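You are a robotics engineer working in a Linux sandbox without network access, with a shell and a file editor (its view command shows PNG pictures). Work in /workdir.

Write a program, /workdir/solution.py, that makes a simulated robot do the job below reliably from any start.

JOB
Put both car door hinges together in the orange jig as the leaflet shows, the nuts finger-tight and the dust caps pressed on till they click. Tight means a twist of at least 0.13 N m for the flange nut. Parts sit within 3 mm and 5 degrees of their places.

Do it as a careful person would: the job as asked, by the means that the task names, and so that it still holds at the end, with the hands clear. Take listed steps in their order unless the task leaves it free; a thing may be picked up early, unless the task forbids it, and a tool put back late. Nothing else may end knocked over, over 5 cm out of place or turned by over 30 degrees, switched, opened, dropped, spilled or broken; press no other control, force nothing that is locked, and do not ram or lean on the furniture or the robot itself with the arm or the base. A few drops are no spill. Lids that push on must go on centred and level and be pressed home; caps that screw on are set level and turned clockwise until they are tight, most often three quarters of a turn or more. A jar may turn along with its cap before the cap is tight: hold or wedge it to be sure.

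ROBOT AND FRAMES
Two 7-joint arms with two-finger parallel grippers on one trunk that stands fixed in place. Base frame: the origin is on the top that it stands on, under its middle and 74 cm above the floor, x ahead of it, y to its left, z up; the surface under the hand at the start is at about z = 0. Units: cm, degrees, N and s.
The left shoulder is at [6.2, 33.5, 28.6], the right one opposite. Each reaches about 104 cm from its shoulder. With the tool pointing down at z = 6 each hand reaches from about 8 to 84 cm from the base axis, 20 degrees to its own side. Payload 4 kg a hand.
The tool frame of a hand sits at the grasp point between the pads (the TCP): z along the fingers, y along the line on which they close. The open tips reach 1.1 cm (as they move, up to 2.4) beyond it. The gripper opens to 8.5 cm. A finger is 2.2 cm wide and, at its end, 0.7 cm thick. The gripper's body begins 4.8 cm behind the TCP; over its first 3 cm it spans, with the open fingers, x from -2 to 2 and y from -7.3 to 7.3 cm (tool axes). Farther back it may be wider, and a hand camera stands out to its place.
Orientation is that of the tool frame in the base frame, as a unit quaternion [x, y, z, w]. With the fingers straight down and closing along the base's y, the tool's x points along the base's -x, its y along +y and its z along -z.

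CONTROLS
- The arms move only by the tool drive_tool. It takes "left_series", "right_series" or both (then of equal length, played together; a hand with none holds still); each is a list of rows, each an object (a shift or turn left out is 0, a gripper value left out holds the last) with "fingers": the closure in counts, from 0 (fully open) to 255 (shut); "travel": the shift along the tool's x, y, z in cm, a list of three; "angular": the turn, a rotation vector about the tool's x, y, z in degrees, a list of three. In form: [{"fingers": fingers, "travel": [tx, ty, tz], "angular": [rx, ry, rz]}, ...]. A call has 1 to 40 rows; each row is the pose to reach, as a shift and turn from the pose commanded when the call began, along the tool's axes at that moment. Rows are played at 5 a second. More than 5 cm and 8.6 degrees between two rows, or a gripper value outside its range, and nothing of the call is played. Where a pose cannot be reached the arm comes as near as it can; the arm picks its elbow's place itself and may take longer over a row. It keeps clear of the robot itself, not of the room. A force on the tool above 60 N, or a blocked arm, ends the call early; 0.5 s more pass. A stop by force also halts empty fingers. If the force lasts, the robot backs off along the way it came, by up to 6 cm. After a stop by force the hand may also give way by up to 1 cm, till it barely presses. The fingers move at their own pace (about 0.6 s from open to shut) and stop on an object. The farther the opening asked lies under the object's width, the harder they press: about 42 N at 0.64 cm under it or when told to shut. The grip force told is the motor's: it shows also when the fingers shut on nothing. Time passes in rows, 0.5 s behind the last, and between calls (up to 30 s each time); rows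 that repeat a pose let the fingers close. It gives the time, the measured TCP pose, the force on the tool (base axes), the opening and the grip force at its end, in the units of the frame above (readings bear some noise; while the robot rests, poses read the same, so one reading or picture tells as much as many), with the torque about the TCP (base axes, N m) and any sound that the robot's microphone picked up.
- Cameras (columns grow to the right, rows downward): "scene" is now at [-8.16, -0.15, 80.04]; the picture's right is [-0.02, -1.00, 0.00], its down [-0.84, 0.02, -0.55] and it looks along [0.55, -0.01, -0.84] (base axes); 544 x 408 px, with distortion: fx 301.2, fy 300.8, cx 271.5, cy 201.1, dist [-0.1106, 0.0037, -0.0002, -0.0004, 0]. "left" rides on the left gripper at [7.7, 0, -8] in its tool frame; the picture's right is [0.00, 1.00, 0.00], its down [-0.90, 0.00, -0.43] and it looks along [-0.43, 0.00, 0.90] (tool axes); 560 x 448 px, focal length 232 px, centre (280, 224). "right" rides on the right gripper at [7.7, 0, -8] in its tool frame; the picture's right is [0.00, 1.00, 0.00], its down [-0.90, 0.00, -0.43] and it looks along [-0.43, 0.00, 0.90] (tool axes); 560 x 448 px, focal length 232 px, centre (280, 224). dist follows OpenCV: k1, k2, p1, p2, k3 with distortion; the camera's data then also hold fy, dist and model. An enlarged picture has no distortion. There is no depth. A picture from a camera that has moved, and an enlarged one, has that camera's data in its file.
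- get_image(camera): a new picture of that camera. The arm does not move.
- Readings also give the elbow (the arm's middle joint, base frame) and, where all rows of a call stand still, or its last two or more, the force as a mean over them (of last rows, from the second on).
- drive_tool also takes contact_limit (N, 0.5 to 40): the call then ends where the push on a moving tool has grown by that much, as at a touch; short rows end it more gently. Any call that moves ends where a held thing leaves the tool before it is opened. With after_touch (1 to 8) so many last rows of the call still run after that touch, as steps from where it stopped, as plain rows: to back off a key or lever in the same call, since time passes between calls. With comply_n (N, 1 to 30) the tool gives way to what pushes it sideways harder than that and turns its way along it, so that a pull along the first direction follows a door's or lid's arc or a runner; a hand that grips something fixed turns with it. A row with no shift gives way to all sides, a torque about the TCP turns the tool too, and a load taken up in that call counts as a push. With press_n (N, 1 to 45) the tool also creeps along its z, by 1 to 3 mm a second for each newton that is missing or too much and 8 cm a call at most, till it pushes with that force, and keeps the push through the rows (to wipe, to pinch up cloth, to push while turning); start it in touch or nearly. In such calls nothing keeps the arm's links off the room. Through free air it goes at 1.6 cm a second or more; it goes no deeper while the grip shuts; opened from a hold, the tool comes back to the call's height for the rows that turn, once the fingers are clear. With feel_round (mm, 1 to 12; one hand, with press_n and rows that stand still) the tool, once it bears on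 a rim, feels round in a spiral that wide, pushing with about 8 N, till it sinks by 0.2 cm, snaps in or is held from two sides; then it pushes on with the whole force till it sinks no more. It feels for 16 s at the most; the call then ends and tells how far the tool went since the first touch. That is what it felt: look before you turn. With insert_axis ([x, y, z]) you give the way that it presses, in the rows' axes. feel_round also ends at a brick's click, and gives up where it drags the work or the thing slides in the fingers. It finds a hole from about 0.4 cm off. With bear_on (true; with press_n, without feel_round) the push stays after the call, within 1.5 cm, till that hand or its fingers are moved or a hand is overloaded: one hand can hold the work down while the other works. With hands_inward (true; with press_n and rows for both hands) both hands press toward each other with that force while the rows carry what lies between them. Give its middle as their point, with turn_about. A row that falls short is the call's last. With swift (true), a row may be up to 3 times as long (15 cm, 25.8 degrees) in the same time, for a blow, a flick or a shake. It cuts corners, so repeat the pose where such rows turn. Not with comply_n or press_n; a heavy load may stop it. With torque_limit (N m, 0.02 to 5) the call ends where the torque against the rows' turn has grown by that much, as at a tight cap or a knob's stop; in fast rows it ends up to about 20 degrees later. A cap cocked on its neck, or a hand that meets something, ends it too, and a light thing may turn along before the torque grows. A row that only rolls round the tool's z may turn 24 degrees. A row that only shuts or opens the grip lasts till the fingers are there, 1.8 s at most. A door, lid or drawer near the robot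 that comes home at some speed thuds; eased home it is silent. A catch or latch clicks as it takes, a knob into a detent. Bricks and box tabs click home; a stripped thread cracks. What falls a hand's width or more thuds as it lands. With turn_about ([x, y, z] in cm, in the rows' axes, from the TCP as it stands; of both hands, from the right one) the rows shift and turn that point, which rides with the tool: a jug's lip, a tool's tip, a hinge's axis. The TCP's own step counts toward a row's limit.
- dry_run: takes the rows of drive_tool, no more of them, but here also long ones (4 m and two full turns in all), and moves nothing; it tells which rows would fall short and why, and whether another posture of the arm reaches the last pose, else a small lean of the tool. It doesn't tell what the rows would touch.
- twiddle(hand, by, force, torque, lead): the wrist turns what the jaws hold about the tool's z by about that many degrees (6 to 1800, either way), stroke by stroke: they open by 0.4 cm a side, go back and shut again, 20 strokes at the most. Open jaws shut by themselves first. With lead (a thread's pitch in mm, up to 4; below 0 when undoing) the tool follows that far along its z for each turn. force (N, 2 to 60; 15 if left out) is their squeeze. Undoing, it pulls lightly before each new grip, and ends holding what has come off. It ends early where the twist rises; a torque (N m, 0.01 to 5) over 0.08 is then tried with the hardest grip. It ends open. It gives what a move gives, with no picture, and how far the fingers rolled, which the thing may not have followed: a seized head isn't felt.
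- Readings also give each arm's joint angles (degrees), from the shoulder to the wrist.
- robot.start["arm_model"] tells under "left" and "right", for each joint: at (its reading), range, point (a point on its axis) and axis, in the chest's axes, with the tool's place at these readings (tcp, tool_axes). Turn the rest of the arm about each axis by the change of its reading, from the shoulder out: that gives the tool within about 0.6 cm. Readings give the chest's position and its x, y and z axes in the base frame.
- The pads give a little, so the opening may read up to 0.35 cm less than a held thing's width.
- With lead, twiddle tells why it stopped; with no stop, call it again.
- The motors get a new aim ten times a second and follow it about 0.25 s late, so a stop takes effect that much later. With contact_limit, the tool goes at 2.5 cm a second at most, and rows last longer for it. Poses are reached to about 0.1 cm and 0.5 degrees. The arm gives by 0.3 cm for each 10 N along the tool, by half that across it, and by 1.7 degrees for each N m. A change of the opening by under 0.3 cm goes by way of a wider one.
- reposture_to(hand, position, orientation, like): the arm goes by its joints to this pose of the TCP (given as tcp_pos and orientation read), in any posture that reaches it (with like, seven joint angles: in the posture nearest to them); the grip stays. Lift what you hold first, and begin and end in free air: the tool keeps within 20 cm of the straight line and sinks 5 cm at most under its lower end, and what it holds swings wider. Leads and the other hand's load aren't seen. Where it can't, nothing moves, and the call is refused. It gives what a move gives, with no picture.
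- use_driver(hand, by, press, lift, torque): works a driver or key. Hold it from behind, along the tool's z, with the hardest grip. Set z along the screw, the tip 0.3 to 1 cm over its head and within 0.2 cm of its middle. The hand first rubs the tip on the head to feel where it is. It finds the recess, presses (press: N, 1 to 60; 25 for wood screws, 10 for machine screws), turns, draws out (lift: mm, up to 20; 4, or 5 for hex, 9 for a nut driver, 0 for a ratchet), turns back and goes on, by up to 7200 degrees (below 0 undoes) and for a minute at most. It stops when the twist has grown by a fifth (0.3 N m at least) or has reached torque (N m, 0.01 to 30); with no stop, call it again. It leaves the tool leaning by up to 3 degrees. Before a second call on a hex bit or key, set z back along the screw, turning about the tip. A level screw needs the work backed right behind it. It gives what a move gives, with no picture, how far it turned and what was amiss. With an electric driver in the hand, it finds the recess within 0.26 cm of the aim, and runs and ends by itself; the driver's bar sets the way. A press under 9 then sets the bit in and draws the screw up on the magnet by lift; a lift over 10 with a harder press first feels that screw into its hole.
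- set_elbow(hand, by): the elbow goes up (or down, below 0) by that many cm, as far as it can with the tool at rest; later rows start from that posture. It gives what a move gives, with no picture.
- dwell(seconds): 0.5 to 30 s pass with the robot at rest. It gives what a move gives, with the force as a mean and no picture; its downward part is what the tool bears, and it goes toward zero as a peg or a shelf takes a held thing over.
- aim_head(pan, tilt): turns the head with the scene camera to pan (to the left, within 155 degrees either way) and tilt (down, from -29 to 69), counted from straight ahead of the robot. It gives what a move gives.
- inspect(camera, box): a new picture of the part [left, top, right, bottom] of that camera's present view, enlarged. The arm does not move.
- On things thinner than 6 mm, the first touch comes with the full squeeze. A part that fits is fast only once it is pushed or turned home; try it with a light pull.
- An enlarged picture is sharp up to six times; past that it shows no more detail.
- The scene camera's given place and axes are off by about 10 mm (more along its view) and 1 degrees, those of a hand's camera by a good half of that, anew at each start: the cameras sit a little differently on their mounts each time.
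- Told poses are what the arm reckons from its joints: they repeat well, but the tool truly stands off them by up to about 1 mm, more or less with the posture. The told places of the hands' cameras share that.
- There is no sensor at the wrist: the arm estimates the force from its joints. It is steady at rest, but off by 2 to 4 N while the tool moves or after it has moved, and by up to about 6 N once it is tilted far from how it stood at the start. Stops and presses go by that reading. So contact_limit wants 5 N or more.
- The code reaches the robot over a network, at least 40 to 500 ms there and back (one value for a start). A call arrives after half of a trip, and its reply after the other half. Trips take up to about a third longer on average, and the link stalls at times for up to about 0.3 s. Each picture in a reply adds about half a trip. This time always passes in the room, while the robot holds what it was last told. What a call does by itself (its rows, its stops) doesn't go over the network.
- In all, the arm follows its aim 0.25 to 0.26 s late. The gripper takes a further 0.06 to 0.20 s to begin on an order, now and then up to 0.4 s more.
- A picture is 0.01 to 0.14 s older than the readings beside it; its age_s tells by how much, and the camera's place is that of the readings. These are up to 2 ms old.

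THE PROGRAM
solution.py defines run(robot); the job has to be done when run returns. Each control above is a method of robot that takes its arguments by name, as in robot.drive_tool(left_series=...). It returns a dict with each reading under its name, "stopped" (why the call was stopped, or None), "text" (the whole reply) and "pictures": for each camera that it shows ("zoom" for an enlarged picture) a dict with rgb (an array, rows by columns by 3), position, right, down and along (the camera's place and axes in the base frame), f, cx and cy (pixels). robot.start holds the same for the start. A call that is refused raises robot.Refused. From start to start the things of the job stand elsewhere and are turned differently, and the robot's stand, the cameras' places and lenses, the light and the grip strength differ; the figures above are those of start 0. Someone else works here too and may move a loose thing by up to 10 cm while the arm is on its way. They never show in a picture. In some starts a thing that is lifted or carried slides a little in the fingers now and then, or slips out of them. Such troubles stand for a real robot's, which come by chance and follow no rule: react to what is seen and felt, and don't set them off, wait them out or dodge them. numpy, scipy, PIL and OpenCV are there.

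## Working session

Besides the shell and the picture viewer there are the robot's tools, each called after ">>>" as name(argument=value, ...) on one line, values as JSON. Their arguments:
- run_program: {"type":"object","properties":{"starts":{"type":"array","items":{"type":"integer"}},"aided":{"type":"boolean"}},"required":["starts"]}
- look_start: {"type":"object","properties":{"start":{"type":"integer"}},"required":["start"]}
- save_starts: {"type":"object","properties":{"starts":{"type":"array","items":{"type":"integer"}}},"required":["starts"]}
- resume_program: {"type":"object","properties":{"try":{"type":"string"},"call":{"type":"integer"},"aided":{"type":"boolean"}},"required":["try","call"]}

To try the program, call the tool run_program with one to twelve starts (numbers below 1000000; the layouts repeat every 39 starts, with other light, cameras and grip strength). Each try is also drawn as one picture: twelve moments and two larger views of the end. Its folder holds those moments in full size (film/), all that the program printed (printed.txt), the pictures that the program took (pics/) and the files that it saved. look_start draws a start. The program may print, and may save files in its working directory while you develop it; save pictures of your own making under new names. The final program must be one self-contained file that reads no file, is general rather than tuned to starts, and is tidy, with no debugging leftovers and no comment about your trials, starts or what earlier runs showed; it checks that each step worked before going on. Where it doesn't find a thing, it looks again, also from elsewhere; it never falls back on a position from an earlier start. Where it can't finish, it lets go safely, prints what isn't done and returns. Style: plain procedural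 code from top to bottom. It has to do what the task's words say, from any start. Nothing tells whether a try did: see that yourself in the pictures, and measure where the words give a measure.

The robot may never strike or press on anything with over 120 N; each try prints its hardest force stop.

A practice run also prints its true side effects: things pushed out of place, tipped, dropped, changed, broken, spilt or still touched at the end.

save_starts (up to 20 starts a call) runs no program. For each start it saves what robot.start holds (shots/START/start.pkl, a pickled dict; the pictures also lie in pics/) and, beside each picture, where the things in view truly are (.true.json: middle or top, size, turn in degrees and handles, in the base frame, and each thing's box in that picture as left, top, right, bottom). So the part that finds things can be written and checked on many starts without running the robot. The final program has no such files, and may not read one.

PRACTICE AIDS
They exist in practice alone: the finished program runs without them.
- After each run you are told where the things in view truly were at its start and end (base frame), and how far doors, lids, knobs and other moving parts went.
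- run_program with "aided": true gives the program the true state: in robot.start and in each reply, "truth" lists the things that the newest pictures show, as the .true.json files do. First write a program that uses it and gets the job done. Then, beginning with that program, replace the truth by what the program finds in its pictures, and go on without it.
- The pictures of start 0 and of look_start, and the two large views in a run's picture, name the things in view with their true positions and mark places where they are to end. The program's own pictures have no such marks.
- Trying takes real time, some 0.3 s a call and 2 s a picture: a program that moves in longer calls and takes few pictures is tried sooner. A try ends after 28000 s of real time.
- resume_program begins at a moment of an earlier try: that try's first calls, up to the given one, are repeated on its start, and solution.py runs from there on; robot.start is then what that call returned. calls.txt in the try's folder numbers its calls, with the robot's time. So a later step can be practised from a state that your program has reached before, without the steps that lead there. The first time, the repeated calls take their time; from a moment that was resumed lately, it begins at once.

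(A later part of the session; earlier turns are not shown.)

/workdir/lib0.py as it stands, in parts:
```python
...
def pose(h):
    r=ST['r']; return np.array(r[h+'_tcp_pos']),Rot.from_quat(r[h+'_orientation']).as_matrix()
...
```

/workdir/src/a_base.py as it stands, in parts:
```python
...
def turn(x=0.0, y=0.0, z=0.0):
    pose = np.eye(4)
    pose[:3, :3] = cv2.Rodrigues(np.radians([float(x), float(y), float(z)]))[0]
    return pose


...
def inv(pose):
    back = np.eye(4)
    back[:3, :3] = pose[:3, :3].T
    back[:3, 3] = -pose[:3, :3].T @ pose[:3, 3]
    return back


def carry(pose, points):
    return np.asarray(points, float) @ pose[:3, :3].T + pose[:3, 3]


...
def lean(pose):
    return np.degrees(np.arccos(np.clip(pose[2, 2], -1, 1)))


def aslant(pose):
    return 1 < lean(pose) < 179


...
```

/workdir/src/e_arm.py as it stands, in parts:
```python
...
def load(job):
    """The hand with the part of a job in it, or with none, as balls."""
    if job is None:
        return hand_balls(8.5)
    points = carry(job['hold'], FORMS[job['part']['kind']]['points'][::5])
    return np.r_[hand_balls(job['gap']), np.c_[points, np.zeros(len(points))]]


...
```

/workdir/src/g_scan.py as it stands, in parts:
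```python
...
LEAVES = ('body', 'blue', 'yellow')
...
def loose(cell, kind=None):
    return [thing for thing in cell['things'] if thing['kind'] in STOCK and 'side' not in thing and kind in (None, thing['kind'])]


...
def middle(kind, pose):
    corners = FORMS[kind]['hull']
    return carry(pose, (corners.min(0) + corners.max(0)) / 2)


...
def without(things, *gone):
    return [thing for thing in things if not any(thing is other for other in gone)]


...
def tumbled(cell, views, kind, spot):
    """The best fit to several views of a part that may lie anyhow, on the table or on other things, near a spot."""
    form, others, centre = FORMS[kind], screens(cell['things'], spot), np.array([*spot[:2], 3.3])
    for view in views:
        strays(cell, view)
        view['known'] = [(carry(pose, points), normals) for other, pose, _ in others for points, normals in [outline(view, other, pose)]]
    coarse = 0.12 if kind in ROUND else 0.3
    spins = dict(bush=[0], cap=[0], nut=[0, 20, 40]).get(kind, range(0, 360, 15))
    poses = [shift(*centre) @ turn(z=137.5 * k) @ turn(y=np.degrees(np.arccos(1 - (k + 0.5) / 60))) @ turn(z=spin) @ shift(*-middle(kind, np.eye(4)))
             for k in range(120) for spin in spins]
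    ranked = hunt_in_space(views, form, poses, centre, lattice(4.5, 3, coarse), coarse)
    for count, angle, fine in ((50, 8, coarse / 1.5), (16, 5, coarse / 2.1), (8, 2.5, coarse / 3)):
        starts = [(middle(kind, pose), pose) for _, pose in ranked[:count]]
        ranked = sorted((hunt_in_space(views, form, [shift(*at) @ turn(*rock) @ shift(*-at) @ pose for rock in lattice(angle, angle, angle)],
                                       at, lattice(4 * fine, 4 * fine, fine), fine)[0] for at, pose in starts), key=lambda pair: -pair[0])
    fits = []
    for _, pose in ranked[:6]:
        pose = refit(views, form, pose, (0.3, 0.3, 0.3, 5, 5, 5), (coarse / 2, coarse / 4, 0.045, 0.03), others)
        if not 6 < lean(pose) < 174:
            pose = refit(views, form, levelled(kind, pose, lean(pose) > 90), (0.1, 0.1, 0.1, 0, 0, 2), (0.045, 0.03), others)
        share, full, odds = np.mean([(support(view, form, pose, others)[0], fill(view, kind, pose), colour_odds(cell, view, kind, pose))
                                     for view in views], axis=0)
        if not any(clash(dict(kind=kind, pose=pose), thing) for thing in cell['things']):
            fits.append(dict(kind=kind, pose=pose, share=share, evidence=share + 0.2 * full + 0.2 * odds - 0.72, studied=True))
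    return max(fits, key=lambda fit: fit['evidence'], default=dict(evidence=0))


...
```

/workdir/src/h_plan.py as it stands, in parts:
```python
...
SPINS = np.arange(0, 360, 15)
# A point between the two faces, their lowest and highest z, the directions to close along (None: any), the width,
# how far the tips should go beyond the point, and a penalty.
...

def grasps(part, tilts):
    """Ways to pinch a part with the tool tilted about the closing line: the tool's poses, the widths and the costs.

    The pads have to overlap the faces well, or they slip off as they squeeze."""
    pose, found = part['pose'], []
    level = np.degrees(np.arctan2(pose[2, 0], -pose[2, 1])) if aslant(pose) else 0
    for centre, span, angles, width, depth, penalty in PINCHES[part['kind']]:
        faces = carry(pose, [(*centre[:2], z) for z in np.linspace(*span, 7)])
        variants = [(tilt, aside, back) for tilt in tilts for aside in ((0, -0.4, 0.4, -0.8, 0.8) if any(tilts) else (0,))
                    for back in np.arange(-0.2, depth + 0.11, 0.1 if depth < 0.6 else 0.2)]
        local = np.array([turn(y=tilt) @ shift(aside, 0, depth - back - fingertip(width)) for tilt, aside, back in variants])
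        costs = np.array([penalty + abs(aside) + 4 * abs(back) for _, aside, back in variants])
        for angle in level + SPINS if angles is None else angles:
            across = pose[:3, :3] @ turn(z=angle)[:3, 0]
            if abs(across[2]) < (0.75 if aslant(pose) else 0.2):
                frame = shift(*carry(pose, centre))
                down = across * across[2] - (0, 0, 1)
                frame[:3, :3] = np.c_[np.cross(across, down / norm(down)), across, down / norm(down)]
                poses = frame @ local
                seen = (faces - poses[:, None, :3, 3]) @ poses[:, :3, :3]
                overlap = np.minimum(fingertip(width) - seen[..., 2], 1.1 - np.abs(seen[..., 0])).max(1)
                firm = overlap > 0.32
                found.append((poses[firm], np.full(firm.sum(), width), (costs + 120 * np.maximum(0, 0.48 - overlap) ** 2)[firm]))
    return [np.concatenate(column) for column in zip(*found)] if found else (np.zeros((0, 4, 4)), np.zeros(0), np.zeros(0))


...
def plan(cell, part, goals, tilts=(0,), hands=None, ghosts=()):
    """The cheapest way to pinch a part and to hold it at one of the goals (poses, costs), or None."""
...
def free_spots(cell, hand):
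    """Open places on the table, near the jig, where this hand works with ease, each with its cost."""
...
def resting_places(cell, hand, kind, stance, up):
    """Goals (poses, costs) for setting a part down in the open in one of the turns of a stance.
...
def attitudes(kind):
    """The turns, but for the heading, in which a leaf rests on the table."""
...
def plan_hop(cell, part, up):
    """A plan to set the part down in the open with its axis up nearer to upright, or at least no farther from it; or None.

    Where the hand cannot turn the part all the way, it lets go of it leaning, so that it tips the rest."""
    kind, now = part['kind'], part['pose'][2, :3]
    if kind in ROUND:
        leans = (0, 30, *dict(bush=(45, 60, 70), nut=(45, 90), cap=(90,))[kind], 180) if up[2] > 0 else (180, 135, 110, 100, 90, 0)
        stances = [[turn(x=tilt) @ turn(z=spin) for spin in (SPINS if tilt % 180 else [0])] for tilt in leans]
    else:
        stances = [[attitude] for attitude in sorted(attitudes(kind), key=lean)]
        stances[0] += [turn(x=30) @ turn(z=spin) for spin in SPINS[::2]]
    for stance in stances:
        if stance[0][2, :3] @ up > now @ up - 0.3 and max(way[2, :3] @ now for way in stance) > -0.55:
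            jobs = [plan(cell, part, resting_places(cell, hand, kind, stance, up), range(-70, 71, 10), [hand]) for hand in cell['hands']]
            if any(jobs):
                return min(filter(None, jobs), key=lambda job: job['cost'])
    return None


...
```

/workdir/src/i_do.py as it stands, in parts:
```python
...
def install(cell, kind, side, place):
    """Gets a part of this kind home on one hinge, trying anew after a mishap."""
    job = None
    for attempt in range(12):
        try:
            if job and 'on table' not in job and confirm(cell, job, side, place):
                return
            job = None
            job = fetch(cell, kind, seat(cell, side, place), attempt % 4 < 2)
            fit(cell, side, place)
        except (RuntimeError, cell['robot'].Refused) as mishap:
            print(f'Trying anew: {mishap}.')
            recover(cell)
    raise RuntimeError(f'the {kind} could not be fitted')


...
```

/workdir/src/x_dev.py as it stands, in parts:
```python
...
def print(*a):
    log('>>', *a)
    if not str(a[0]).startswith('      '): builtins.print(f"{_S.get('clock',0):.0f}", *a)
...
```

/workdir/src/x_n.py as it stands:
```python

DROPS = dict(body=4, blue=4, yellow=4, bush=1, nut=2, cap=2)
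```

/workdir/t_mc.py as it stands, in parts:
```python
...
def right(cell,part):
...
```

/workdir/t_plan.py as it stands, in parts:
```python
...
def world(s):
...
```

```bash
cd /workdir; cp -r src src_v5; python3 - <<'E'
import re
p='src/h_plan.py'; s=open(p).read()
a=s.index('# A point between the two faces'); b=s.index('def grasps')
s=s[:a]+'''X, Y, Z = np.eye(3)
# A point between the two faces, their lowest and highest z, the lines to close along (None: any square to z), the width,
# how far the tips should go beyond the point, and a penalty.
PINCHES = dict(
    body=[((x, 2.47, 2.9), (0, 3.6), [Y], 0.58, 0.75, abs(x) / 4) for x in (0, -1.9, 1.9)] +
         [((x, 2.47, 1.2), (0, 3.6), [Y], 0.58, 0.5, 5) for x in (-2.7, 2.7)] +
         [((x, 2.47, 1.82), (1.8, 1.8), [Z], 3.64, 0.75, 4) for x in (0, -2.3, 2.3)] +
         [((0, 2.47, 2.9), (0.2, 3.4), [X], 6.32, 0.75, 3), ((0, 2.47, 1.5), (0.2, 3.4), [X], 6.32, 0.3, 5),
          ((0, 0, 2.7), (1.1, 3.2), None, 1.18, 0.75, 6), ((0, -0.2, 0.52), (0.1, 0.95), [X], 2.9, 0.75, 6)],
    bush=[((0, 0, 0.78), (0.4, 0.97), None, 1.58, 0.3, 0), ((0, 0, 0.18), (0.07, 0.33), None, 2.38, 0.35, 1)],
    nut=[((0, 0, 0.72), (0.21, 1.02), [carry(turn(z=angle), X) for angle in (30, 90, 150)], 1.7, 0.2, 0),
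         ((0, 0, 0.72), (0.21, 1.02), None, 1.96, 0.2, 4), ((0, 0, 0.1), (0.02, 0.19), None, 2.06, 0.5, 3)],
    cap=[((0, 0, 0.8), (0, 1.28), None, 2.49, 0.3, 0)],
    **{kind: [((4.07 * s, y, 3.2), (0, 4), [X], 0.6, 0.9, abs(y + 1.4) / 2) for y in (-1.4, -3.3)] +
             [((4.07 * s, y, z), (0, 4), [X], 0.6, 0.5, 5) for y, z in ((0.2, 3.2), (-3.9, 1.2))] +
             [((4.07 * s, -1.89, z), (0.2, 3.8), [Y], 5.32, 0.75, 8 - 1.5 * z) for z in (3.2, 1.6)] +
             [((4.07 * s, y, 2.02), (2, 2), [Z], 4.04, 0.75, 4) for y in (-1.89, -3.7, -0.1)] +
             [((0, 0, 0.9), (0, 1.47), [carry(turn(z=-19 * s), Y)], 2.89, 0.5, 8), ((0, 0, 0.74), (0.7, 0.7), [Z], 1.47, 0.9, 5)]
       for kind, s in (('blue', -1), ('yellow', 1))})


'''+s[b:]
s=s.replace("for centre, span, angles, width, depth, penalty in PINCHES","for centre, span, lines, width, depth, penalty in PINCHES")
s=s.replace('''        for angle in level + SPINS if angles is None else angles:
            across = pose[:3, :3] @ turn(z=angle)[:3, 0]
''','''        lines = np.array(lines or [carry(turn(z=level + spin), X) for spin in SPINS[:12]])
        for across in np.r_[lines, -lines] @ pose[:3, :3].T:
''')
s=s.replace("down = across * across[2] - (0, 0, 1)","down = across * across[2] - Z")
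open(p,'w').write(s)
E
cat t_plan.py | head -60; ./mk.sh; export OMP_NUM_THREADS=1 OPENBLAS_NUM_THREADS=1; (timeout 550 python3 t_mc.py 1 24 v > /tmp/mc1.txt 2>&1 &); timeout 550 python3 t_mc.py 2 24 > /tmp/mc2.txt 2>&1; sleep 20; cat /tmp/mc1.txt /tmp/mc2.txt
```

```text
import pickle,glob,json,numpy as np,sys,time
from dev import *
g=load('a_base','b_forms','c_vision','d_find','e_arm','g_scan','h_plan'); globals().update(g)
KIND={'body leaf':'body','blue dotted door leaf':'blue','yellow dotted door leaf':'yellow','flanged bush':'bush','flange nut':'nut','dust cap':'cap','peg board':'board'}
J=pickle.load(open('jigs.pkl','rb'))
def world(s):
    T=[]
    for f in glob.glob(f'shots/{s}/pics/*.true.json')+glob.glob(f'shots/{s}/*.true.json'):
        for t in json.load(open(f))['things']:
            if all(t['name']!=u['name'] or norm(np.subtract(t['centre'],u['centre']))>1 for u in T): T.append(t)
    jig=J[s]; jig=shift(*jig[:2,3])@turn(z=heading(jig))
    cell=dict(things=[dict(kind='post', pose=np.eye(4))] + [dict(kind='base', pose=shift(*shoulder(hand)[:2])) for hand in HANDS],working=None,failed=[],unexplained=[],table=np.array([[-65,-33],[65,52.]]),told={})
    cell['jig']=dict(kind='jig',pose=jig); wall=jig@shift(y=52)
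    cell['things']+=[cell['jig'],dict(kind='wall',pose=wall)]
    cell['hands']=[hand for hand in HANDS if carry(inv(wall), shoulder(hand))[1] < -18]
    for h in HANDS:
        cell['told'][h+'_tcp_pos']=parked(h)[:3,3]; cell['told'][h+'_orientation']=Rotation.from_matrix(parked(h)[:3,:3]).as_quat()
    for t in T:
        if t['name']=='leaflet': cell['things'].append(dict(kind='leaflet',pose=shift(*t['centre'][:2])@turn(z=t['yaw'])))
        if t['name'] not in KIND: continue
        k=KIND[t['name']]; tl=180-t['tilt'] if k=='bush' else t['tilt']
        R=turn(z=t['yaw']+(30 if k=='nut' else 0))@turn(x=tl)
        if 10<tl<170:
            d=carry(inv(jig),t['centre']); R=turn(z=heading(jig)+(0 if d[1]<0 and abs(d[0])<12 else 90*np.sign(d[0])))@turn(x=tl)
        P=shift(*t['centre'])@R@shift(*-middle(k,np.eye(4)))
        low=carry(P,FORMS[k]['hull'])[:,2].min(); P=shift(z=min((0,.77,1.02,1.55),key=lambda z:abs(z-low))-low)@P
        cell['things'].append(dict(kind=k,pose=P))
    for b in loose(cell,'bush'):
        for bo in loose(cell,'board'):
            for x,y in PEGS:
                q=carry(bo['pose'],(x,y,0))
                if norm(q[:2]-b['pose'][:2,3])<.5: b['pose'][:2,3]=q[:2]
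    return cell
def rt(cell,job,part):
    if not job: return ''
    hand=job['hand']
    a=route(hand, shift(z=4) @ job['grasp'], shift(z=5) @ job['place'], load(job), without(cell['things'], part))
    b=route(hand, parked(hand), above(job['grasp'],HOVER), load(None), cell['things'])
    return ('' if a else 'NOONWARD')+('' if b else 'NOROUTE')
if __name__=='__main__':
  for s in map(int,sys.argv[1:]):
    cell=world(s); out=[]; t0=time.time()
    for name,kinds,place in STEPS:
        for side,kind in zip((-1,1),kinds):
            goal=seat(cell,side,place)
            parts=sorted(loose(cell,kind),key=lambda p:(p['pose'][2,2]*goal[2,2]<.9,norm(p['pose'][:3,3]-goal[:3,3])))
            if kind=='bush': parts=[p for p in parts if p['pose'][2,2]*goal[2,2]>.9]
            if not parts: out.append(kind+':-'); cell['things'].append(dict(kind=kind,pose=goal,side=side)); continue
            part=parts[0]; txt=kind+':'
            for k in range(5):
                job=plan_fit(cell,part,goal); txt+=rt(cell,job,part)
                if job: txt+=f"{job['hand'][0]}{job['cost']:.0f}"+(f"w{job['width']}" if job['width'] not in(.58,.6,1.58,2.38,1.7,2.49) else '')+('t' if job['gap']-job['width']<.7 else ''); break
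                job=plan_hop(cell,part,goal[2,:3]); txt+=rt(cell,job,part)
                if not job: txt+='FAIL'; break
                P=job['place']@job['hold']; low=carry(P,FORMS[kind]['hull'])[:,2].min(); part['pose']=shift(z=-low)@P
                txt+=f"[{job['hand'][0]}{job['cost']:.0f} w{job['width']} {180-lean(job['grasp']):.0f}/{180-lean(job['place']):.0f} d{low:.1f}]"
            part['pose']=goal; part['side']=side; out.append(txt)
    print(s,' '.join(out),f'{time.time()-t0:.0f}s',flush=True)
1892 solution.py
body [(0, [0.0, 0.0, 1.0]), (161, [-0.0, -0.32, -0.95]), (96, [-0.79, 0.61, -0.1]), (96, [0.79, 0.61, -0.1]), (90, [0.0, -1.0, 0.0]), (106, [-0.13, 0.95, -0.28]), (106, [0.13, 0.95, -0.28])]
blue [(0, [0.0, 0.0, 1.0]), (154, [-0.44, 0.0, -0.9]), (90, [1.0, 0.0, 0.0]), (90, [-0.59, 0.81, 0.0]), (90, [0.15, -0.99, 0.0]), (90, [-0.92, -0.38, 0.0])]
yellow [(0, [0.0, 0.0, 1.0]), (154, [0.44, 0.0, -0.9]), (90, [0.59, 0.81, -0.0]), (90, [-1.0, 0.0, 0.0]), (90, [-0.15, -0.99, 0.0]), (90, [0.92, -0.38, -0.0])]
18 blue l90 [ 0.2 -1.   0. ] [-14.  16.] [l13 w0.6 31/60 l0] OK 5s
37 yellow l90 [-1.  0.  0.] [-19.  11.] [l24 w2.89 44/50 l0] OK 13s
31 body l96 [ 0.8  0.6 -0.1] [19. 17.] [l22 w0.58 52/57 l0] OK 12s
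30 body l90 [ 0. -1.  0.] [-9. -7.] [r19 w1.18 30/60 l0] OK 5s
16 blue l90 [1. 0. 0.] [ 17. -11.] [r22 w2.89 53/40 l0] OK 3s
4 yellow l90 [-1.  0.  0.] [-18.   7.] [r22 w2.89 44/50 l0] OK 15s
8 blue l90 [-0.9 -0.4  0. ] [14.  3.] [r23 w5.32 22/60 l30] OK 10s
10 yellow l90 [-0.2 -1.   0. ] [11. -6.] [l11 w0.6 41/50 l0] OK 2s
13 body l96 [ 0.8  0.6 -0.1] [  4. -11.] [r24 w3.64 6/6 l96][l23 w0.58 59/47 l0] OK 22s
3 body l106 [ 0.1  1.  -0.3] [-10.  11.] [r17 w6.32 50/56 l0] OK 3s
33 yellow l90 [ 0.6  0.8 -0. ] [13. -7.] [r18 w0.6 52/50 l0] OK 7s
2 yellow l90 [ 0.6  0.8 -0. ] [ 8. -7.] [l21 w0.6 41/70 l0] OK 7s
19 body l90 [ 0. -1.  0.] [-3. 14.] [l16 w1.18 40/50 l0] OK 5s
10 body l106 [-0.1  1.  -0.3] [20. -5.] [l14 w6.32 41/66 l0] OK 1s
12 body l106 [ 0.1  1.  -0.3] [-5. -9.] [l19 w6.32 41/66 l0] OK 7s
10 body l96 [-0.8  0.6 -0.1] [-0. -6.] [l24 w0.58 38/62 l30] OK 5s
35 blue l90 [1. 0. 0.] [-8. 11.] [l22 w2.89 35/60 l0] OK 10s
30 yellow l154 [ 0.4  0.  -0.9] [14. -8.] [l27 w5.32 10/57 l90][l21 w5.32 30/58 l30] OK 23s
27 body l106 [ 0.1  1.  -0.3] [-11.  13.] [l19 w6.32 41/66 l0] OK 9s
15 yellow l90 [ 0.9 -0.4 -0. ] [-12.  18.] [l18 w5.32 45/50 l0] OK 19s
31 body l106 [ 0.1  1.  -0.3] [-9. 10.] [l17 w6.32 41/66 l0] OK 7s
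25 blue l90 [1. 0. 0.] [ 16. -11.] [l23 w1.47 0/0 l90][r23 w2.89 44/50 l0] OK 12s
17 yellow l90 [ 0.6  0.8 -0. ] [-1. -8.] [l20 w0.6 52/50 l0] OK 6s
10 body l90 [ 0. -1.  0.] [-8. 11.] [l16 w1.18 20/70 l0] OK 2s
32 body l161 [-0.  -0.3 -0.9] [13. -9.] [r31 w2.9 50/21 l90][l18 w1.18 40/50 l0] OK 13s
11 yellow l90 [-0.2 -1.   0. ] [-12. -10.] [r15 w0.6 13/50 l30] OK 6s
7 blue l90 [1. 0. 0.] [-16.  -6.] [r25 w2.89 27/42 l30] OK 7s
21 blue l90 [ 0.2 -1.   0. ] [-2. 15.] [r20 w0.6 9/60 l30] OK 7s
2 yellow l90 [-1.  0.  0.] [ 4. 11.] [l23 w2.89 35/60 l0] OK 13s
19 body l96 [-0.8  0.6 -0.1] [-13.  -7.] [l34 w3.64 60/45 l96][l23 w0.58 59/47 l0] OK 16s
6 body l161 [-0.  -0.3 -0.9] [13. -9.] [l29 w2.9 50/21 l90][r16 w1.18 30/60 l0] OK 8s
0 blue l90 [-0.6  0.8  0. ] [ 0. 17.] [r20 w4.04 0/0 l90][r20 w4.04 0/0 l90][r19 w4.04 0/0 l90][r20 w4.04 0/0 l90][r19 w4.04 0/0 l90] LOOP 14s
4 blue l90 [-0.9 -0.4  0. ] [-18.  -3.] [l18 w5.32 45/50 l0] OK 5s
21 body l106 [-0.1  1.  -0.3] [-19.  -3.] [l18 w6.32 41/36 l30] OK 6s
23 yellow l90 [-1.  0.  0.] [ -7. -11.] [l35 w2.89 21/71 l30] OK 3s
4 yellow l90 [ 0.6  0.8 -0. ] [ 18. -10.] [l21 w4.04 0/0 l90][r22 w0.6 41/70 l0] OK 14s
37 blue l90 [-0.9 -0.4  0. ] [-17.  -6.] [l21 w5.32 30/45 l30] OK 9s
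30 body l106 [-0.1  1.  -0.3] [16. 14.] [l18 w6.32 50/56 l0] OK 7s
9 body l106 [-0.1  1.  -0.3] [ 5. -9.] [l14 w6.32 41/66 l0] OK 2s
38 body l90 [ 0. -1.  0.] [-4. 17.] [r16 w1.18 50/40 l0] OK 7s
1 yellow l90 [ 0.9 -0.4 -0. ] [15.  5.] [l17 w5.32 45/50 l0] OK 14s
1 blue l154 [-0.4  0.  -0.9] [-20.  15.] [l39 w2.89 50/66 l90][l22 w2.89 35/60 l0] OK 10s
18 body l96 [ 0.8  0.6 -0.1] [19. 16.] (route)(route)(route)[r30 w0.58 38/57 l30] OK 45s
10 body l90 [ 0. -1.  0.] [ 8. 15.] [l15 w1.18 30/60 l0] OK 2s
34 body l106 [ 0.1  1.  -0.3] [10. 17.] [r27 w3.64 43/21 l96][r21 w3.64 6/6 l96][r18 w0.58 46/67 l0] OK 16s
15 body l96 [-0.8  0.6 -0.1] [18. -7.] [r21 w0.58 52/57 l0] OK 9s
32 blue l154 [-0.4  0.  -0.9] [-16.  -6.] [l37 w0.6 47/51 l90][l12 w0.6 22/70 l0] OK 13s
19 yellow l90 [ 0.9 -0.4 -0. ] [ 19. -12.] [l18 w5.32 37/60 l0] OK 22s
```

```bash
cd /workdir; export OMP_NUM_THREADS=1 OPENBLAS_NUM_THREADS=1; cat > t_h.py <<'E'
from t_mc import *
cell=world(int(sys.argv[1])); print(cell['hands'])
kind='blue'
cell['things']=without(cell['things'],loose(cell,kind)[0])
for a in attitudes(kind)[3:4]:
    hand=cell['hands'][0]
    G=resting_places(cell,hand,kind,[a],np.array([0,0,1.]))
    spot=free_spots(cell,hand)[0][0]
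    for i in range(12):
        P=G[0][i*5]
        part=dict(kind=kind,pose=P,studied=True); cell['things'].append(part)
        job=plan_hop(cell,part,np.array([0,0,1]))
        print(i*30,round(G[1][i*5],1),P[:3,2].round(1), job and f"[{job['hand'][0]}{job['cost']:.0f} w{job['width']} {180-lean(job['grasp']):.0f}/{180-lean(job['place']):.0f} l{lean(job['place']@job['hold']):.0f}]",flush=True)
        cell['things'].pop()
E
timeout 500 python3 t_h.py 0
```

```text
['right']
0 13.8 [ 0.6 -0.8  0. ] [r20 w4.04 0/0 l90]
30 32.5 [ 0.9 -0.4  0. ] [r24 w0.6 36/64 l30]
60 32.5 [1.  0.1 0. ] [r21 w0.6 37/67 l30]
90 32.5 [0.8 0.6 0. ] [r20 w0.6 46/60 l0]
120 32.5 [0.4 0.9 0. ] [r19 w0.6 46/60 l0]
150 12.5 [-0.1  1.   0. ] [r20 w0.6 46/60 l0]
180 12.6 [-0.6  0.8  0. ] [r25 w0.6 59/40 l0]
210 14.4 [-0.9  0.4  0. ] [r22 w0.6 37/67 l30]
240 32.5 [-1.  -0.1  0. ] [r19 w0.6 46/60 l0]
270 32.5 [-0.8 -0.6  0. ] [r18 w0.6 52/50 l0]
300 12.6 [-0.4 -0.9  0. ] [r17 w0.6 52/50 l0]
330 12.5 [ 0.1 -1.   0. ] [r20 w4.04 0/0 l90]
```

```bash
cd /workdir; export OMP_NUM_THREADS=1 OPENBLAS_NUM_THREADS=1; python3 - <<'E'
p='src/h_plan.py'; s=open(p).read()
old='''            jobs = [plan(cell, part, resting_places(cell, hand, kind, stance, up), range(-70, 71, 10), [hand]) for hand in cell['hands']]
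'''
new='''            jobs = []
            for hand in cell['hands']:
                poses, costs = resting_places(cell, hand, kind, stance, up)
                unturned = aslant(part['pose']) & ((poses[:, :3, :3] * part['pose'][:3, :3]).sum((1, 2)) > 2.4)
                jobs.append(plan(cell, part, (poses, costs + 10 * unturned), range(-70, 71, 10), [hand]))
'''
assert old in s
s=s.replace(old,new); open(p,'w').write(s)
E
ls runs | tail -5; ls runs/026_start263 | head -30; cat lg.sh; for r in 263 261 256 236; do grep -n "no way to grasp" -B6 runs/026_start$r/log.txt | grep -E "studied|VIEW|no way" | cut -c1-200 | head -12; echo; done
```

```text
025_start271
026_start236
026_start256
026_start261
026_start263
calls.txt
cell0051.pkl
cell0344.pkl
film
film.png
log.txt
pics
printed.txt
solution.py
v000.pkl
v001.pkl
v002.pkl
v003.pkl
v004.pkl
v005.pkl
v006.pkl
v007.pkl
v008.pkl
v009.pkl
v010.pkl
v011.pkl
v012.pkl
v013.pkl
v014.pkl
v015.pkl
v016.pkl
v017.pkl
v018.pkl
v019.pkl
v020.pkl
#!/bin/bash
grep -n "INSTALL\|>>\|plan \|held \|fitted\|lower ->\|studied\|STOP\|dry" runs/$1*/log.txt | sed 's/J \[[^]]*\]//' | cut -c1-${2:-170}
411-1227 888.8   studied body [33.4, -20.0, 1.7] [32.62, -17.75, 1.92] l92 s 0.41 e 0.04 truth [([32.6, -17.9, 1.9], 90)]
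413-1257 921.6 VIEW 94 call 392 look_again left 60
415-1263 921.6 VIEW 95 call 393 look_again left 18
417:1274 921.6 >> Trying anew: there is no way to grasp the body.
420-1301 948.7 VIEW 96 call 397 look_again left 60
422-1304 948.7 VIEW 97 call 398 look_again left 18
424:1315 948.7 >> Trying anew: there is no way to grasp the body.
427-1345 975.5 VIEW 98 call 402 look_again left 60
429-1348 975.5 VIEW 99 call 403 look_again left 18
431:1359 975.5 >> Trying anew: there is no way to grasp the body.
434-1390 1002.4 VIEW 100 call 407 look_again left 60
436-1395 1002.4 VIEW 101 call 408 look_again left 18

411-1126 773.9   studied body [21.6, -6.4, 0.0] [21.66, -5.05, 1.64] l107 s 0.45 e 0.12 truth [([21.6, -5.0, 1.6], 107)]
413-1154 805.8 VIEW 86 call 384 look_again left 60
415-1157 805.8 VIEW 87 call 385 look_again left 18
417:1167 805.8 >> Trying anew: there is no way to grasp the body.
419-1183 823.5 VIEW 88 call 388 look_again left 60
421-1186 823.5 VIEW 89 call 389 look_again left 18
423:1193 823.5 >> Trying anew: there is no way to grasp the body.
425-1211 841.4 VIEW 90 call 392 look_again left 60
427-1213 841.4 VIEW 91 call 393 look_again left 18
429:1220 841.4 >> Trying anew: there is no way to grasp the body.
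431-1239 856.8 VIEW 92 call 396 look_again left 60
433-1242 856.8 VIEW 93 call 397 look_again left 18

537-1625 1208.5   studied body [27.0, -6.6, 0.0] [25.94, -8.09, 2.67] l106 s 0.48 e 0.08 truth [([29.4, 0.0, 4.4], 0), ([26.0, -8.1, 2.6], 107)]
539-1652 1241.8 VIEW 110 call 499 look_again left 60
541-1659 1241.8 VIEW 111 call 500 look_again left 18
543:1668 1241.8 >> Trying anew: there is no way to grasp the body.
546-1688 1266.8 VIEW 112 call 504 look_again left 60
548-1693 1266.8 VIEW 113 call 505 look_again left 18
550:1702 1266.8 >> Trying anew: there is no way to grasp the body.
553-1722 1290.7 VIEW 114 call 509 look_again left 60
555-1727 1290.7 VIEW 115 call 510 look_again left 18
557:1737 1290.7 >> Trying anew: there is no way to grasp the body.
560-1758 1316.2 VIEW 116 call 514 look_again left 60
562-1763 1316.2 VIEW 117 call 515 look_again left 18

199- 560 404.0 VIEW 44 call 190 look_again left 60
201- 565 404.0 VIEW 45 call 191 look_again left 18
203: 587 404.0 >> Trying anew: there is no way to grasp the body.
206- 619 434.8 VIEW 46 call 195 look_again left 60
208- 623 434.8 VIEW 47 call 196 look_again left 18
210: 636 434.8 >> Trying anew: there is no way to grasp the body.
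213- 671 465.4 VIEW 48 call 200 look_again left 60
215- 675 465.4 VIEW 49 call 201 look_again left 18
217: 688 465.4 >> Trying anew: there is no way to grasp the body.
220- 720 495.1 VIEW 50 call 205 look_again left 60
222- 724 495.1 VIEW 51 call 206 look_again left 18
224: 739 495.1 >> Trying anew: there is no way to grasp the body.
```

```bash
cd /workdir; export OMP_NUM_THREADS=1 OPENBLAS_NUM_THREADS=1; cat > t_real.py <<'E'
from t_mc import *
for arg in sys.argv[1:]:
    run,n=arg.split(':'); d=pickle.load(open(glob.glob(f'runs/{run}*/v{int(n):03d}.pkl')[0],'rb'))
    cell=dict(things=d['things'],told=d['told'],hands=d['hands'],table=d['table'],working=d['view']['hand'],failed=[],unexplained=[])
    cell['jig']=[t for t in cell['things'] if t['kind']=='jig'][0]
    for part in [t for t in loose(cell) if aslant(t['pose']) and t['kind'] in LEAVES]:
        t0=time.time()
        print(arg,cell['hands'],part['kind'],part['pose'][2,:3].round(2),carry(inv(cell['jig']['pose']),middle(part['kind'],part['pose'])).round(1),right(cell,part),f'{time.time()-t0:.0f}s',flush=True)
E
grep -n "no way to grasp" -B3 runs/026_start236/log.txt | grep VIEW | tail -2 | cut -c1-100; timeout 550 python3 t_real.py 026_start263:96 026_start261:88 026_start256:112 026_start236:46 026_start236:$(ls runs/026_start236/v*.pkl | tail -1 | grep -o '[0-9]*\.pkl' | cut -d. -f1)
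```

```text
271-1082 698.5 VIEW 65 call 241 look_again left 18
278-1135 727.3 VIEW 67 call 246 look_again left 18
026_start263:96 ['left', 'right'] body [ 0.84  0.54 -0.04] [17.8  7.2  1.9] [r24 w0.58 34/53 l30] OK 10s
026_start261:88 ['left', 'right'] body [ 0.47  0.83 -0.29] [ 5.1 -3.9  1.6] [l25 w3.64 17/24 l96][r23 w0.58 59/47 l0] OK 24s
026_start256:112 ['left', 'right'] body [-0.43  0.86 -0.28] [3.1 0.5 2.7] [l29 w3.64 43/39 l96][l25 w0.58 38/62 l30] OK 21s
026_start236:46 ['left', 'right'] body [ 0.15 -0.98 -0.09] [ 4.2 -4.5  3. ] [r20 w1.18 30/65 l0] OK 11s
026_start236:46 ['left', 'right'] body [-0.84  0.53 -0.  ] [17.3  0.4  2. ] [l25 w0.58 32/64 l30] OK 9s
026_start236:067 ['left', 'right'] body [ 0.15 -0.98 -0.09] [ 4.2 -4.4  3. ] [r20 w1.18 30/65 l0] OK 12s
026_start236:067 ['left', 'right'] body [-0.84  0.53 -0.  ] [17.3  0.5  2. ] [l25 w0.58 32/64 l30] OK 10s
```

```bash
cd /workdir; sed -i 's/np.array(\[\*spot\[:2\], 3.3\])/np.array([*spot[:2], 3.9])/; s/lattice(4.5, 3, coarse)/lattice(4.5, 3.6, coarse)/' src/g_scan.py; grep -n "3.9\]\|3.6, coarse" src/g_scan.py; echo '
DROPS = dict(body=1, blue=3, yellow=3, bush=1, nut=2, cap=2)' > src/x_n.py; ./mk.sh x_n x_drop x_dev; sed -i 's/for attempt in range(12):/for attempt in range(16):/' solution.py
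```

```text
290:    form, others, centre = FORMS[kind], screens(cell['things'], spot), np.array([*spot[:2], 3.9])
298:    ranked = hunt_in_space(views, form, poses, centre, lattice(4.5, 3.6, coarse), coarse)
2007 solution.py
```

>>> run_program(starts=[275,276,277,278], aided=true)

```text
start 275: the program ran to its end; ended at 2082 s after 878 calls; force stops 0; side effects: none; picture: runs/027_start275/film.png
truly, at the start (base frame, cm): body leaf middle [14.7, 19.3, 2.2], turned 138.0 degrees; blue dotted door leaf middle [43.6, 6.8, 2.0], turned -155.0 degrees; flanged bush middle [29.2, 24.3, 2.0], turned 116.0 degrees; flanged bush middle [31.6, 19.5, 2.0], turned 116.0 degrees; body leaf middle [19.4, 3.2, 2.2], turned 132.0 degrees; yellow dotted door leaf middle [20.1, -19.3, 2.0], turned 92.0 degrees; flanged bush middle [30.5, -26.0, 2.0], turned 103.0 degrees; flanged bush middle [31.7, -31.3, 2.0], turned 103.0 degrees; flange nut middle [29.5, 34.9, 0.5], turned -167.0 degrees; dust cap middle [21.1, 10.9, 0.8], turned 93.0 degrees; flange nut middle [43.6, -9.2, 0.5], turned -114.0 degrees; dust cap middle [21.8, -29.5, 0.8], turned 105.0 degrees; leaflet middle [61.8, 11.1, 13.3], turned -95.0 degrees; peg board middle [32.8, 23.1, 1.1], turned -64.0 degrees; peg board middle [33.8, -28.0, 1.1], turned -77.0 degrees
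truly, at the end (base frame, cm): body leaf middle [29.5, 5.0, 4.4], turned -90.0 degrees; blue dotted door leaf middle [27.3, 6.5, 5.6], turned -90.0 degrees; flanged bush middle [28.8, -5.1, 3.7], turned -145.0 degrees; flanged bush middle [5.9, -1.5, 0.9], turned -55.0 degrees; body leaf middle [29.4, -5.0, 4.4], turned -90.0 degrees; yellow dotted door leaf middle [27.2, -6.5, 5.6], turned -91.0 degrees; flanged bush middle [28.8, 5.0, 4.9], turned 151.0 degrees; flange nut middle [29.5, 34.9, 0.5], turned -167.0 degrees; dust cap middle [11.8, 19.4, 0.8], turned -167.0 degrees; flange nut middle [43.6, -9.2, 0.5], turned -114.0 degrees; dust cap middle [21.8, -29.5, 0.8], turned 105.0 degrees
116 Trying anew: the fingers closed to 0.0 cm on the body.
152 Trying anew: DROP body at jig [-8.  4.].
303 Trying anew: DROP body at jig [-9.  5.].
575 Trying anew: DROP bush at jig [-2. -3.].
811 Trying anew: DROP bush at jig [-1.  6.].
940 Trying anew: DROP blue at jig [-2.  7.].
1065 Trying anew: DROP blue at jig [0. 5.].
1183 Trying anew: DROP blue at jig [-5.  4.].
1382 Trying anew: DROP yellow at jig [-9. -3.].
1430 Trying anew: DROP yellow at jig [6. 8.].
1466 Trying anew: DROP yellow at jig [-5.  6.].
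1650 Trying anew: DROP bush at jig [2. 4.].
1828 Trying anew: there is no way to grasp the bush.
1845 Trying anew: there is no way to grasp the bush.
1862 Trying anew: there is no way to grasp the bush.
1878 Trying anew: there is no way to grasp the bush.
1894 Trying anew: there is no way to grasp the bush.
1910 Trying anew: there is no way to grasp the bush.
1926 Trying anew: there is no way to grasp the bush.
1940 Trying anew: there is no way to grasp the bush.
1955 Trying anew: there is no way to grasp the bush.
1971 Trying anew: there is no way to grasp the bush.
1987 Trying anew: there is no way to grasp the bush.
2003 Trying anew: there is no way to grasp the bush.
2019 Trying anew: there is no way to grasp the bush.
2033 Trying anew: there is no way to grasp the bush.
2049 Trying anew: there is no way to grasp the bush.
2065 Trying anew: there is no way to grasp the bush.
2075 Stopped: the bush could not be fitted. Not done: right upper bush, left flange nut, right flange nut, left dust cap, right dust cap
end 2082.1 real 3188

start 276: the program ran to its end; ended at 2103 s after 862 calls; force stops 0; side effects: hinge cap on the floor; picture: runs/027_start276/film.png
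truly, at the start (base frame, cm): body leaf middle [37.6, 6.1, 2.2], turned -71.0 degrees; blue dotted door leaf middle [18.2, -0.9, 2.0], turned -11.0 degrees; flanged bush middle [33.4, 20.7, 2.0], turned 103.0 degrees; flanged bush middle [34.6, 15.5, 2.0], turned 103.0 degrees; body leaf middle [39.8, -19.0, 2.2], turned -50.0 degrees; yellow dotted door leaf middle [25.0, -25.5, 2.0], turned 103.0 degrees; flanged bush middle [24.3, -38.6, 2.0], turned 108.0 degrees; flanged bush middle [26.0, -43.7, 2.0], turned 108.0 degrees; flange nut middle [44.8, -2.8, 0.5], turned -144.0 degrees; dust cap middle [26.1, 13.2, 0.8], turned 77.0 degrees; flange nut middle [41.3, -37.0, 0.5], turned -99.0 degrees; dust cap middle [6.7, -22.4, 0.8], turned 160.0 degrees; leaflet middle [63.6, -12.4, 13.3], turned -97.0 degrees; peg board middle [36.6, 18.7, 1.1], turned -77.0 degrees; peg board middle [27.7, -40.3, 1.1], turned -72.0 degrees
truly, at the end (base frame, cm): body leaf middle [29.4, -10.0, 4.4], turned -90.0 degrees; blue dotted door leaf middle [27.2, 1.4, 5.6], turned -90.0 degrees; flanged bush middle [28.7, -10.0, 3.7], turned 55.0 degrees; flanged bush middle [28.2, -4.9, 2.1], turned 65.0 degrees; body leaf middle [29.4, 0.0, 4.4], turned -90.0 degrees; yellow dotted door leaf middle [27.2, -11.4, 5.6], turned -90.0 degrees; flanged bush middle [28.8, 0.0, 4.9], turned 61.0 degrees; flange nut middle [44.8, -2.8, 0.5], turned -144.0 degrees; flange nut middle [41.3, -37.0, 0.5], turned -99.0 degrees; dust cap middle [6.7, -22.4, 0.8], turned 160.0 degrees
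123 Trying anew: DROP body at jig [10.  4.].
263 Trying anew: DROP body at jig [-4. -1.].
392 Trying anew: DROP bush at jig [-3. -2.].
625 Trying anew: DROP bush at jig [-9.  1.].
772 Trying anew: DROP blue at jig [7. 2.].
878 Trying anew: DROP blue at jig [-12.  -3.].
1000 Trying anew: DROP blue at jig [-8.  1.].
1133 Trying anew: DROP yellow at jig [3. 6.].
1245 Trying anew: DROP yellow at jig [-11.  -4.].
1284 Trying anew: DROP yellow at jig [-3.  8.].
1505 Trying anew: DROP bush at jig [1. 3.].
1560 Trying anew: there is no way to grasp the bush.
1638 Trying anew: there is no way to grasp the bush.
1666 Trying anew: there is no way to grasp the bush.
1694 Trying anew: there is no way to grasp the bush.
1723 Trying anew: there is no way to grasp the bush.
1753 Trying anew: there is no way to grasp the bush.
1781 Trying anew: there is no way to grasp the bush.
1809 Trying anew: there is no way to grasp the bush.
1836 Trying anew: there is no way to grasp the bush.
1863 Trying anew: there is no way to grasp the bush.
1925 Trying anew: the cap is not where it was.
1946 Trying anew: there is no way to grasp the bush.
1972 Trying anew: there is no way to grasp the bush.
2000 Trying anew: there is no way to grasp the bush.
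2026 Trying anew: there is no way to grasp the bush.
2054 Trying anew: there is no way to grasp the bush.
2084 Trying anew: there is no way to grasp the bush.
2098 Stopped: the bush could not be fitted. Not done: right upper bush, left flange nut, right flange nut, left dust cap, right dust cap
end 2103.2 real 3460

start 277: the program ran to its end; ended at 2494 s after 864 calls; force stops 0; side effects: none; picture: runs/027_start277/film.png
truly, at the start (base frame, cm): body leaf middle [38.0, 38.5, 2.2], turned -96.0 degrees; blue dotted door leaf middle [11.5, 11.3, 2.0], turned 131.0 degrees; flanged bush middle [23.1, 32.4, 2.0], turned 110.0 degrees; flanged bush middle [25.0, 27.3, 2.0], turned 110.0 degrees; body leaf middle [35.5, -2.4, 2.2], turned 158.0 degrees; yellow dotted door leaf middle [4.6, -10.4, 2.0], turned -31.0 degrees; flanged bush middle [20.6, -16.8, 2.0], turned 94.0 degrees; flanged bush middle [21.0, -22.1, 2.0], turned 94.0 degrees; flange nut middle [36.5, 12.0, 0.5], turned 103.0 degrees; dust cap middle [29.0, 34.9, 1.6], turned 93.0 degrees; flange nut middle [6.9, -22.9, 0.5], turned 54.0 degrees; dust cap middle [11.4, 1.3, 0.8], turned 152.0 degrees; leaflet middle [58.8, 2.6, 13.3], turned -87.0 degrees; peg board middle [23.5, -19.3, 1.1], turned -86.0 degrees; peg board middle [26.6, 30.8, 1.1], turned -70.0 degrees
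truly, at the end (base frame, cm): body leaf middle [24.4, 0.0, 4.4], turned -90.0 degrees; blue dotted door leaf middle [11.1, 11.7, 2.0], turned 137.0 degrees; flanged bush middle [20.8, 11.3, 1.5], turned 163.0 degrees; flanged bush middle [25.0, 27.3, 2.0], turned 110.0 degrees; body leaf middle [24.4, 10.0, 4.4], turned -90.0 degrees; yellow dotted door leaf middle [4.6, -10.4, 2.0], turned -31.0 degrees; flanged bush middle [23.8, 10.0, 3.7], turned 151.0 degrees; flanged bush middle [21.0, -22.1, 2.0], turned 94.0 degrees; flange nut middle [36.5, 12.0, 0.5], turned 103.0 degrees; dust cap middle [29.0, 34.9, 1.6], turned 93.0 degrees; flange nut middle [6.9, -22.9, 0.5], turned 54.0 degrees; dust cap middle [9.8, 4.2, 0.8], turned 138.0 degrees
124 Trying anew: DROP body at jig [-1. -3.].
196 Trying anew: DROP body at jig [ 6. -2.].
312 Trying anew: the yellow is not where it was.
450 Trying anew: the yellow is not where it was.
502 Trying anew: the body is not where it was.
822 Trying anew: no body was found.
1089 Trying anew: no body was found.
1359 Trying anew: no body was found.
1637 Trying anew: no body was found.
1929 Trying anew: DROP bush at jig [-8. -1.].
2158 Trying anew: there is no way to grasp the bush.
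2182 Trying anew: there is no way to grasp the bush.
2204 Trying anew: there is no way to grasp the bush.
2225 Trying anew: there is no way to grasp the bush.
2246 Trying anew: there is no way to grasp the bush.
2267 Trying anew: there is no way to grasp the bush.
2286 Trying anew: there is no way to grasp the bush.
2306 Trying anew: there is no way to grasp the bush.
2326 Trying anew: there is no way to grasp the bush.
2345 Trying anew: there is no way to grasp the bush.
2366 Trying anew: there is no way to grasp the bush.
2386 Trying anew: there is no way to grasp the bush.
2406 Trying anew: there is no way to grasp the bush.
2427 Trying anew: there is no way to grasp the bush.
2449 Trying anew: there is no way to grasp the bush.
2470 Trying anew: there is no way to grasp the bush.
2483 Stopped: the bush could not be fitted. Not done: right lower bush, left door leaf, right door leaf, left upper bush, right upper bush, left flange nut, right flange nut, left dust cap, right dust cap
end 2494.2 real 3892

start 278: the program ran to its end; ended at 2177 s after 1065 calls; force stops 0; side effects: none; picture: runs/027_start278/film.png
truly, at the start (base frame, cm): body leaf middle [40.4, 11.4, 2.2], turned -85.0 degrees; blue dotted door leaf middle [12.5, -11.2, 2.0], turned 128.0 degrees; flanged bush middle [14.9, 26.6, 2.0], turned 111.0 degrees; flanged bush middle [16.9, 21.5, 2.0], turned 111.0 degrees; body leaf middle [16.3, -27.3, 2.2], turned 156.0 degrees; yellow dotted door leaf middle [46.4, -38.9, 2.0], turned 63.0 degrees; flanged bush middle [28.6, -33.1, 2.0], turned 87.0 degrees; flanged bush middle [28.3, -38.4, 2.0], turned 87.0 degrees; flange nut middle [17.1, 2.8, 0.5], turned 55.0 degrees; dust cap middle [32.3, 7.0, 0.8], turned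 -29.0 degrees; flange nut middle [19.1, -37.1, 0.5], turned 166.0 degrees; dust cap middle [40.0, 0.3, 0.8], turned -22.0 degrees; leaflet middle [62.7, -8.0, 13.3], turned -98.0 degrees; peg board middle [31.1, -35.9, 1.1], turned -93.0 degrees; peg board middle [18.4, 25.0, 1.1], turned -69.0 degrees
truly, at the end (base frame, cm): body leaf middle [29.5, -15.0, 4.4], turned -90.0 degrees; blue dotted door leaf middle [8.3, -25.1, 2.0], turned -4.0 degrees; flanged bush middle [28.8, -15.0, 3.7], turned -16.0 degrees; flanged bush middle [28.9, -5.0, 3.7], turned 11.0 degrees; body leaf middle [29.5, -5.0, 4.4], turned -90.0 degrees; yellow dotted door leaf middle [46.4, -38.9, 2.0], turned 63.0 degrees; flanged bush middle [31.2, -14.9, 6.3], turned 72.0 degrees; flanged bush middle [28.3, -38.4, 2.0], turned 87.0 degrees; flange nut middle [17.1, 2.8, 0.5], turned 55.0 degrees; dust cap middle [32.3, 7.0, 0.8], turned -29.0 degrees; flange nut middle [19.1, -37.1, 0.5], turned 166.0 degrees; dust cap middle [40.0, 0.3, 0.8], turned -22.0 degrees
117 Trying anew: DROP body at jig [7. 2.].
266 Trying anew: DROP body at jig [8. 5.].
325 Trying anew: DROP bush at jig [4. 6.].
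615 Trying anew: the fingers closed to 0.0 cm on the bush.
1146 Trying anew: DROP bush at jig [-12.  10.].
1670 Trying anew: there is no way to grasp the bush.
1866 Trying anew: DROP blue at jig [ 3. -3.].
2073 Trying anew: DROP blue at jig [ 1. -4.].
2106 Trying anew: DROP blue at jig [ 6. -2.].
2141 Trying anew: no grasp of the blue held up to a second look.
2141 Trying anew: no grasp of the blue held up to a second look.
2141 Trying anew: no grasp of the blue held up to a second look.
2141 Trying anew: no grasp of the blue held up to a second look.
2141 Trying anew: no grasp of the blue held up to a second look.
2141 Trying anew: no grasp of the blue held up to a second look.
2141 Trying anew: no grasp of the blue held up to a second look.
2141 Trying anew: no grasp of the blue held up to a second look.
2141 Trying anew: no grasp of the blue held up to a second look.
2141 Trying anew: no grasp of the blue held up to a second look.
2141 Trying anew: no grasp of the blue held up to a second look.
2141 Trying anew: no grasp of the blue held up to a second look.
2141 Trying anew: no grasp of the blue held up to a second look.
2141 Stopped: the blue could not be fitted. Not done: left door leaf, right door leaf, left upper bush, right upper bush, left flange nut, right flange nut, left dust cap, right dust cap
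end 2176.9 real 3442
```

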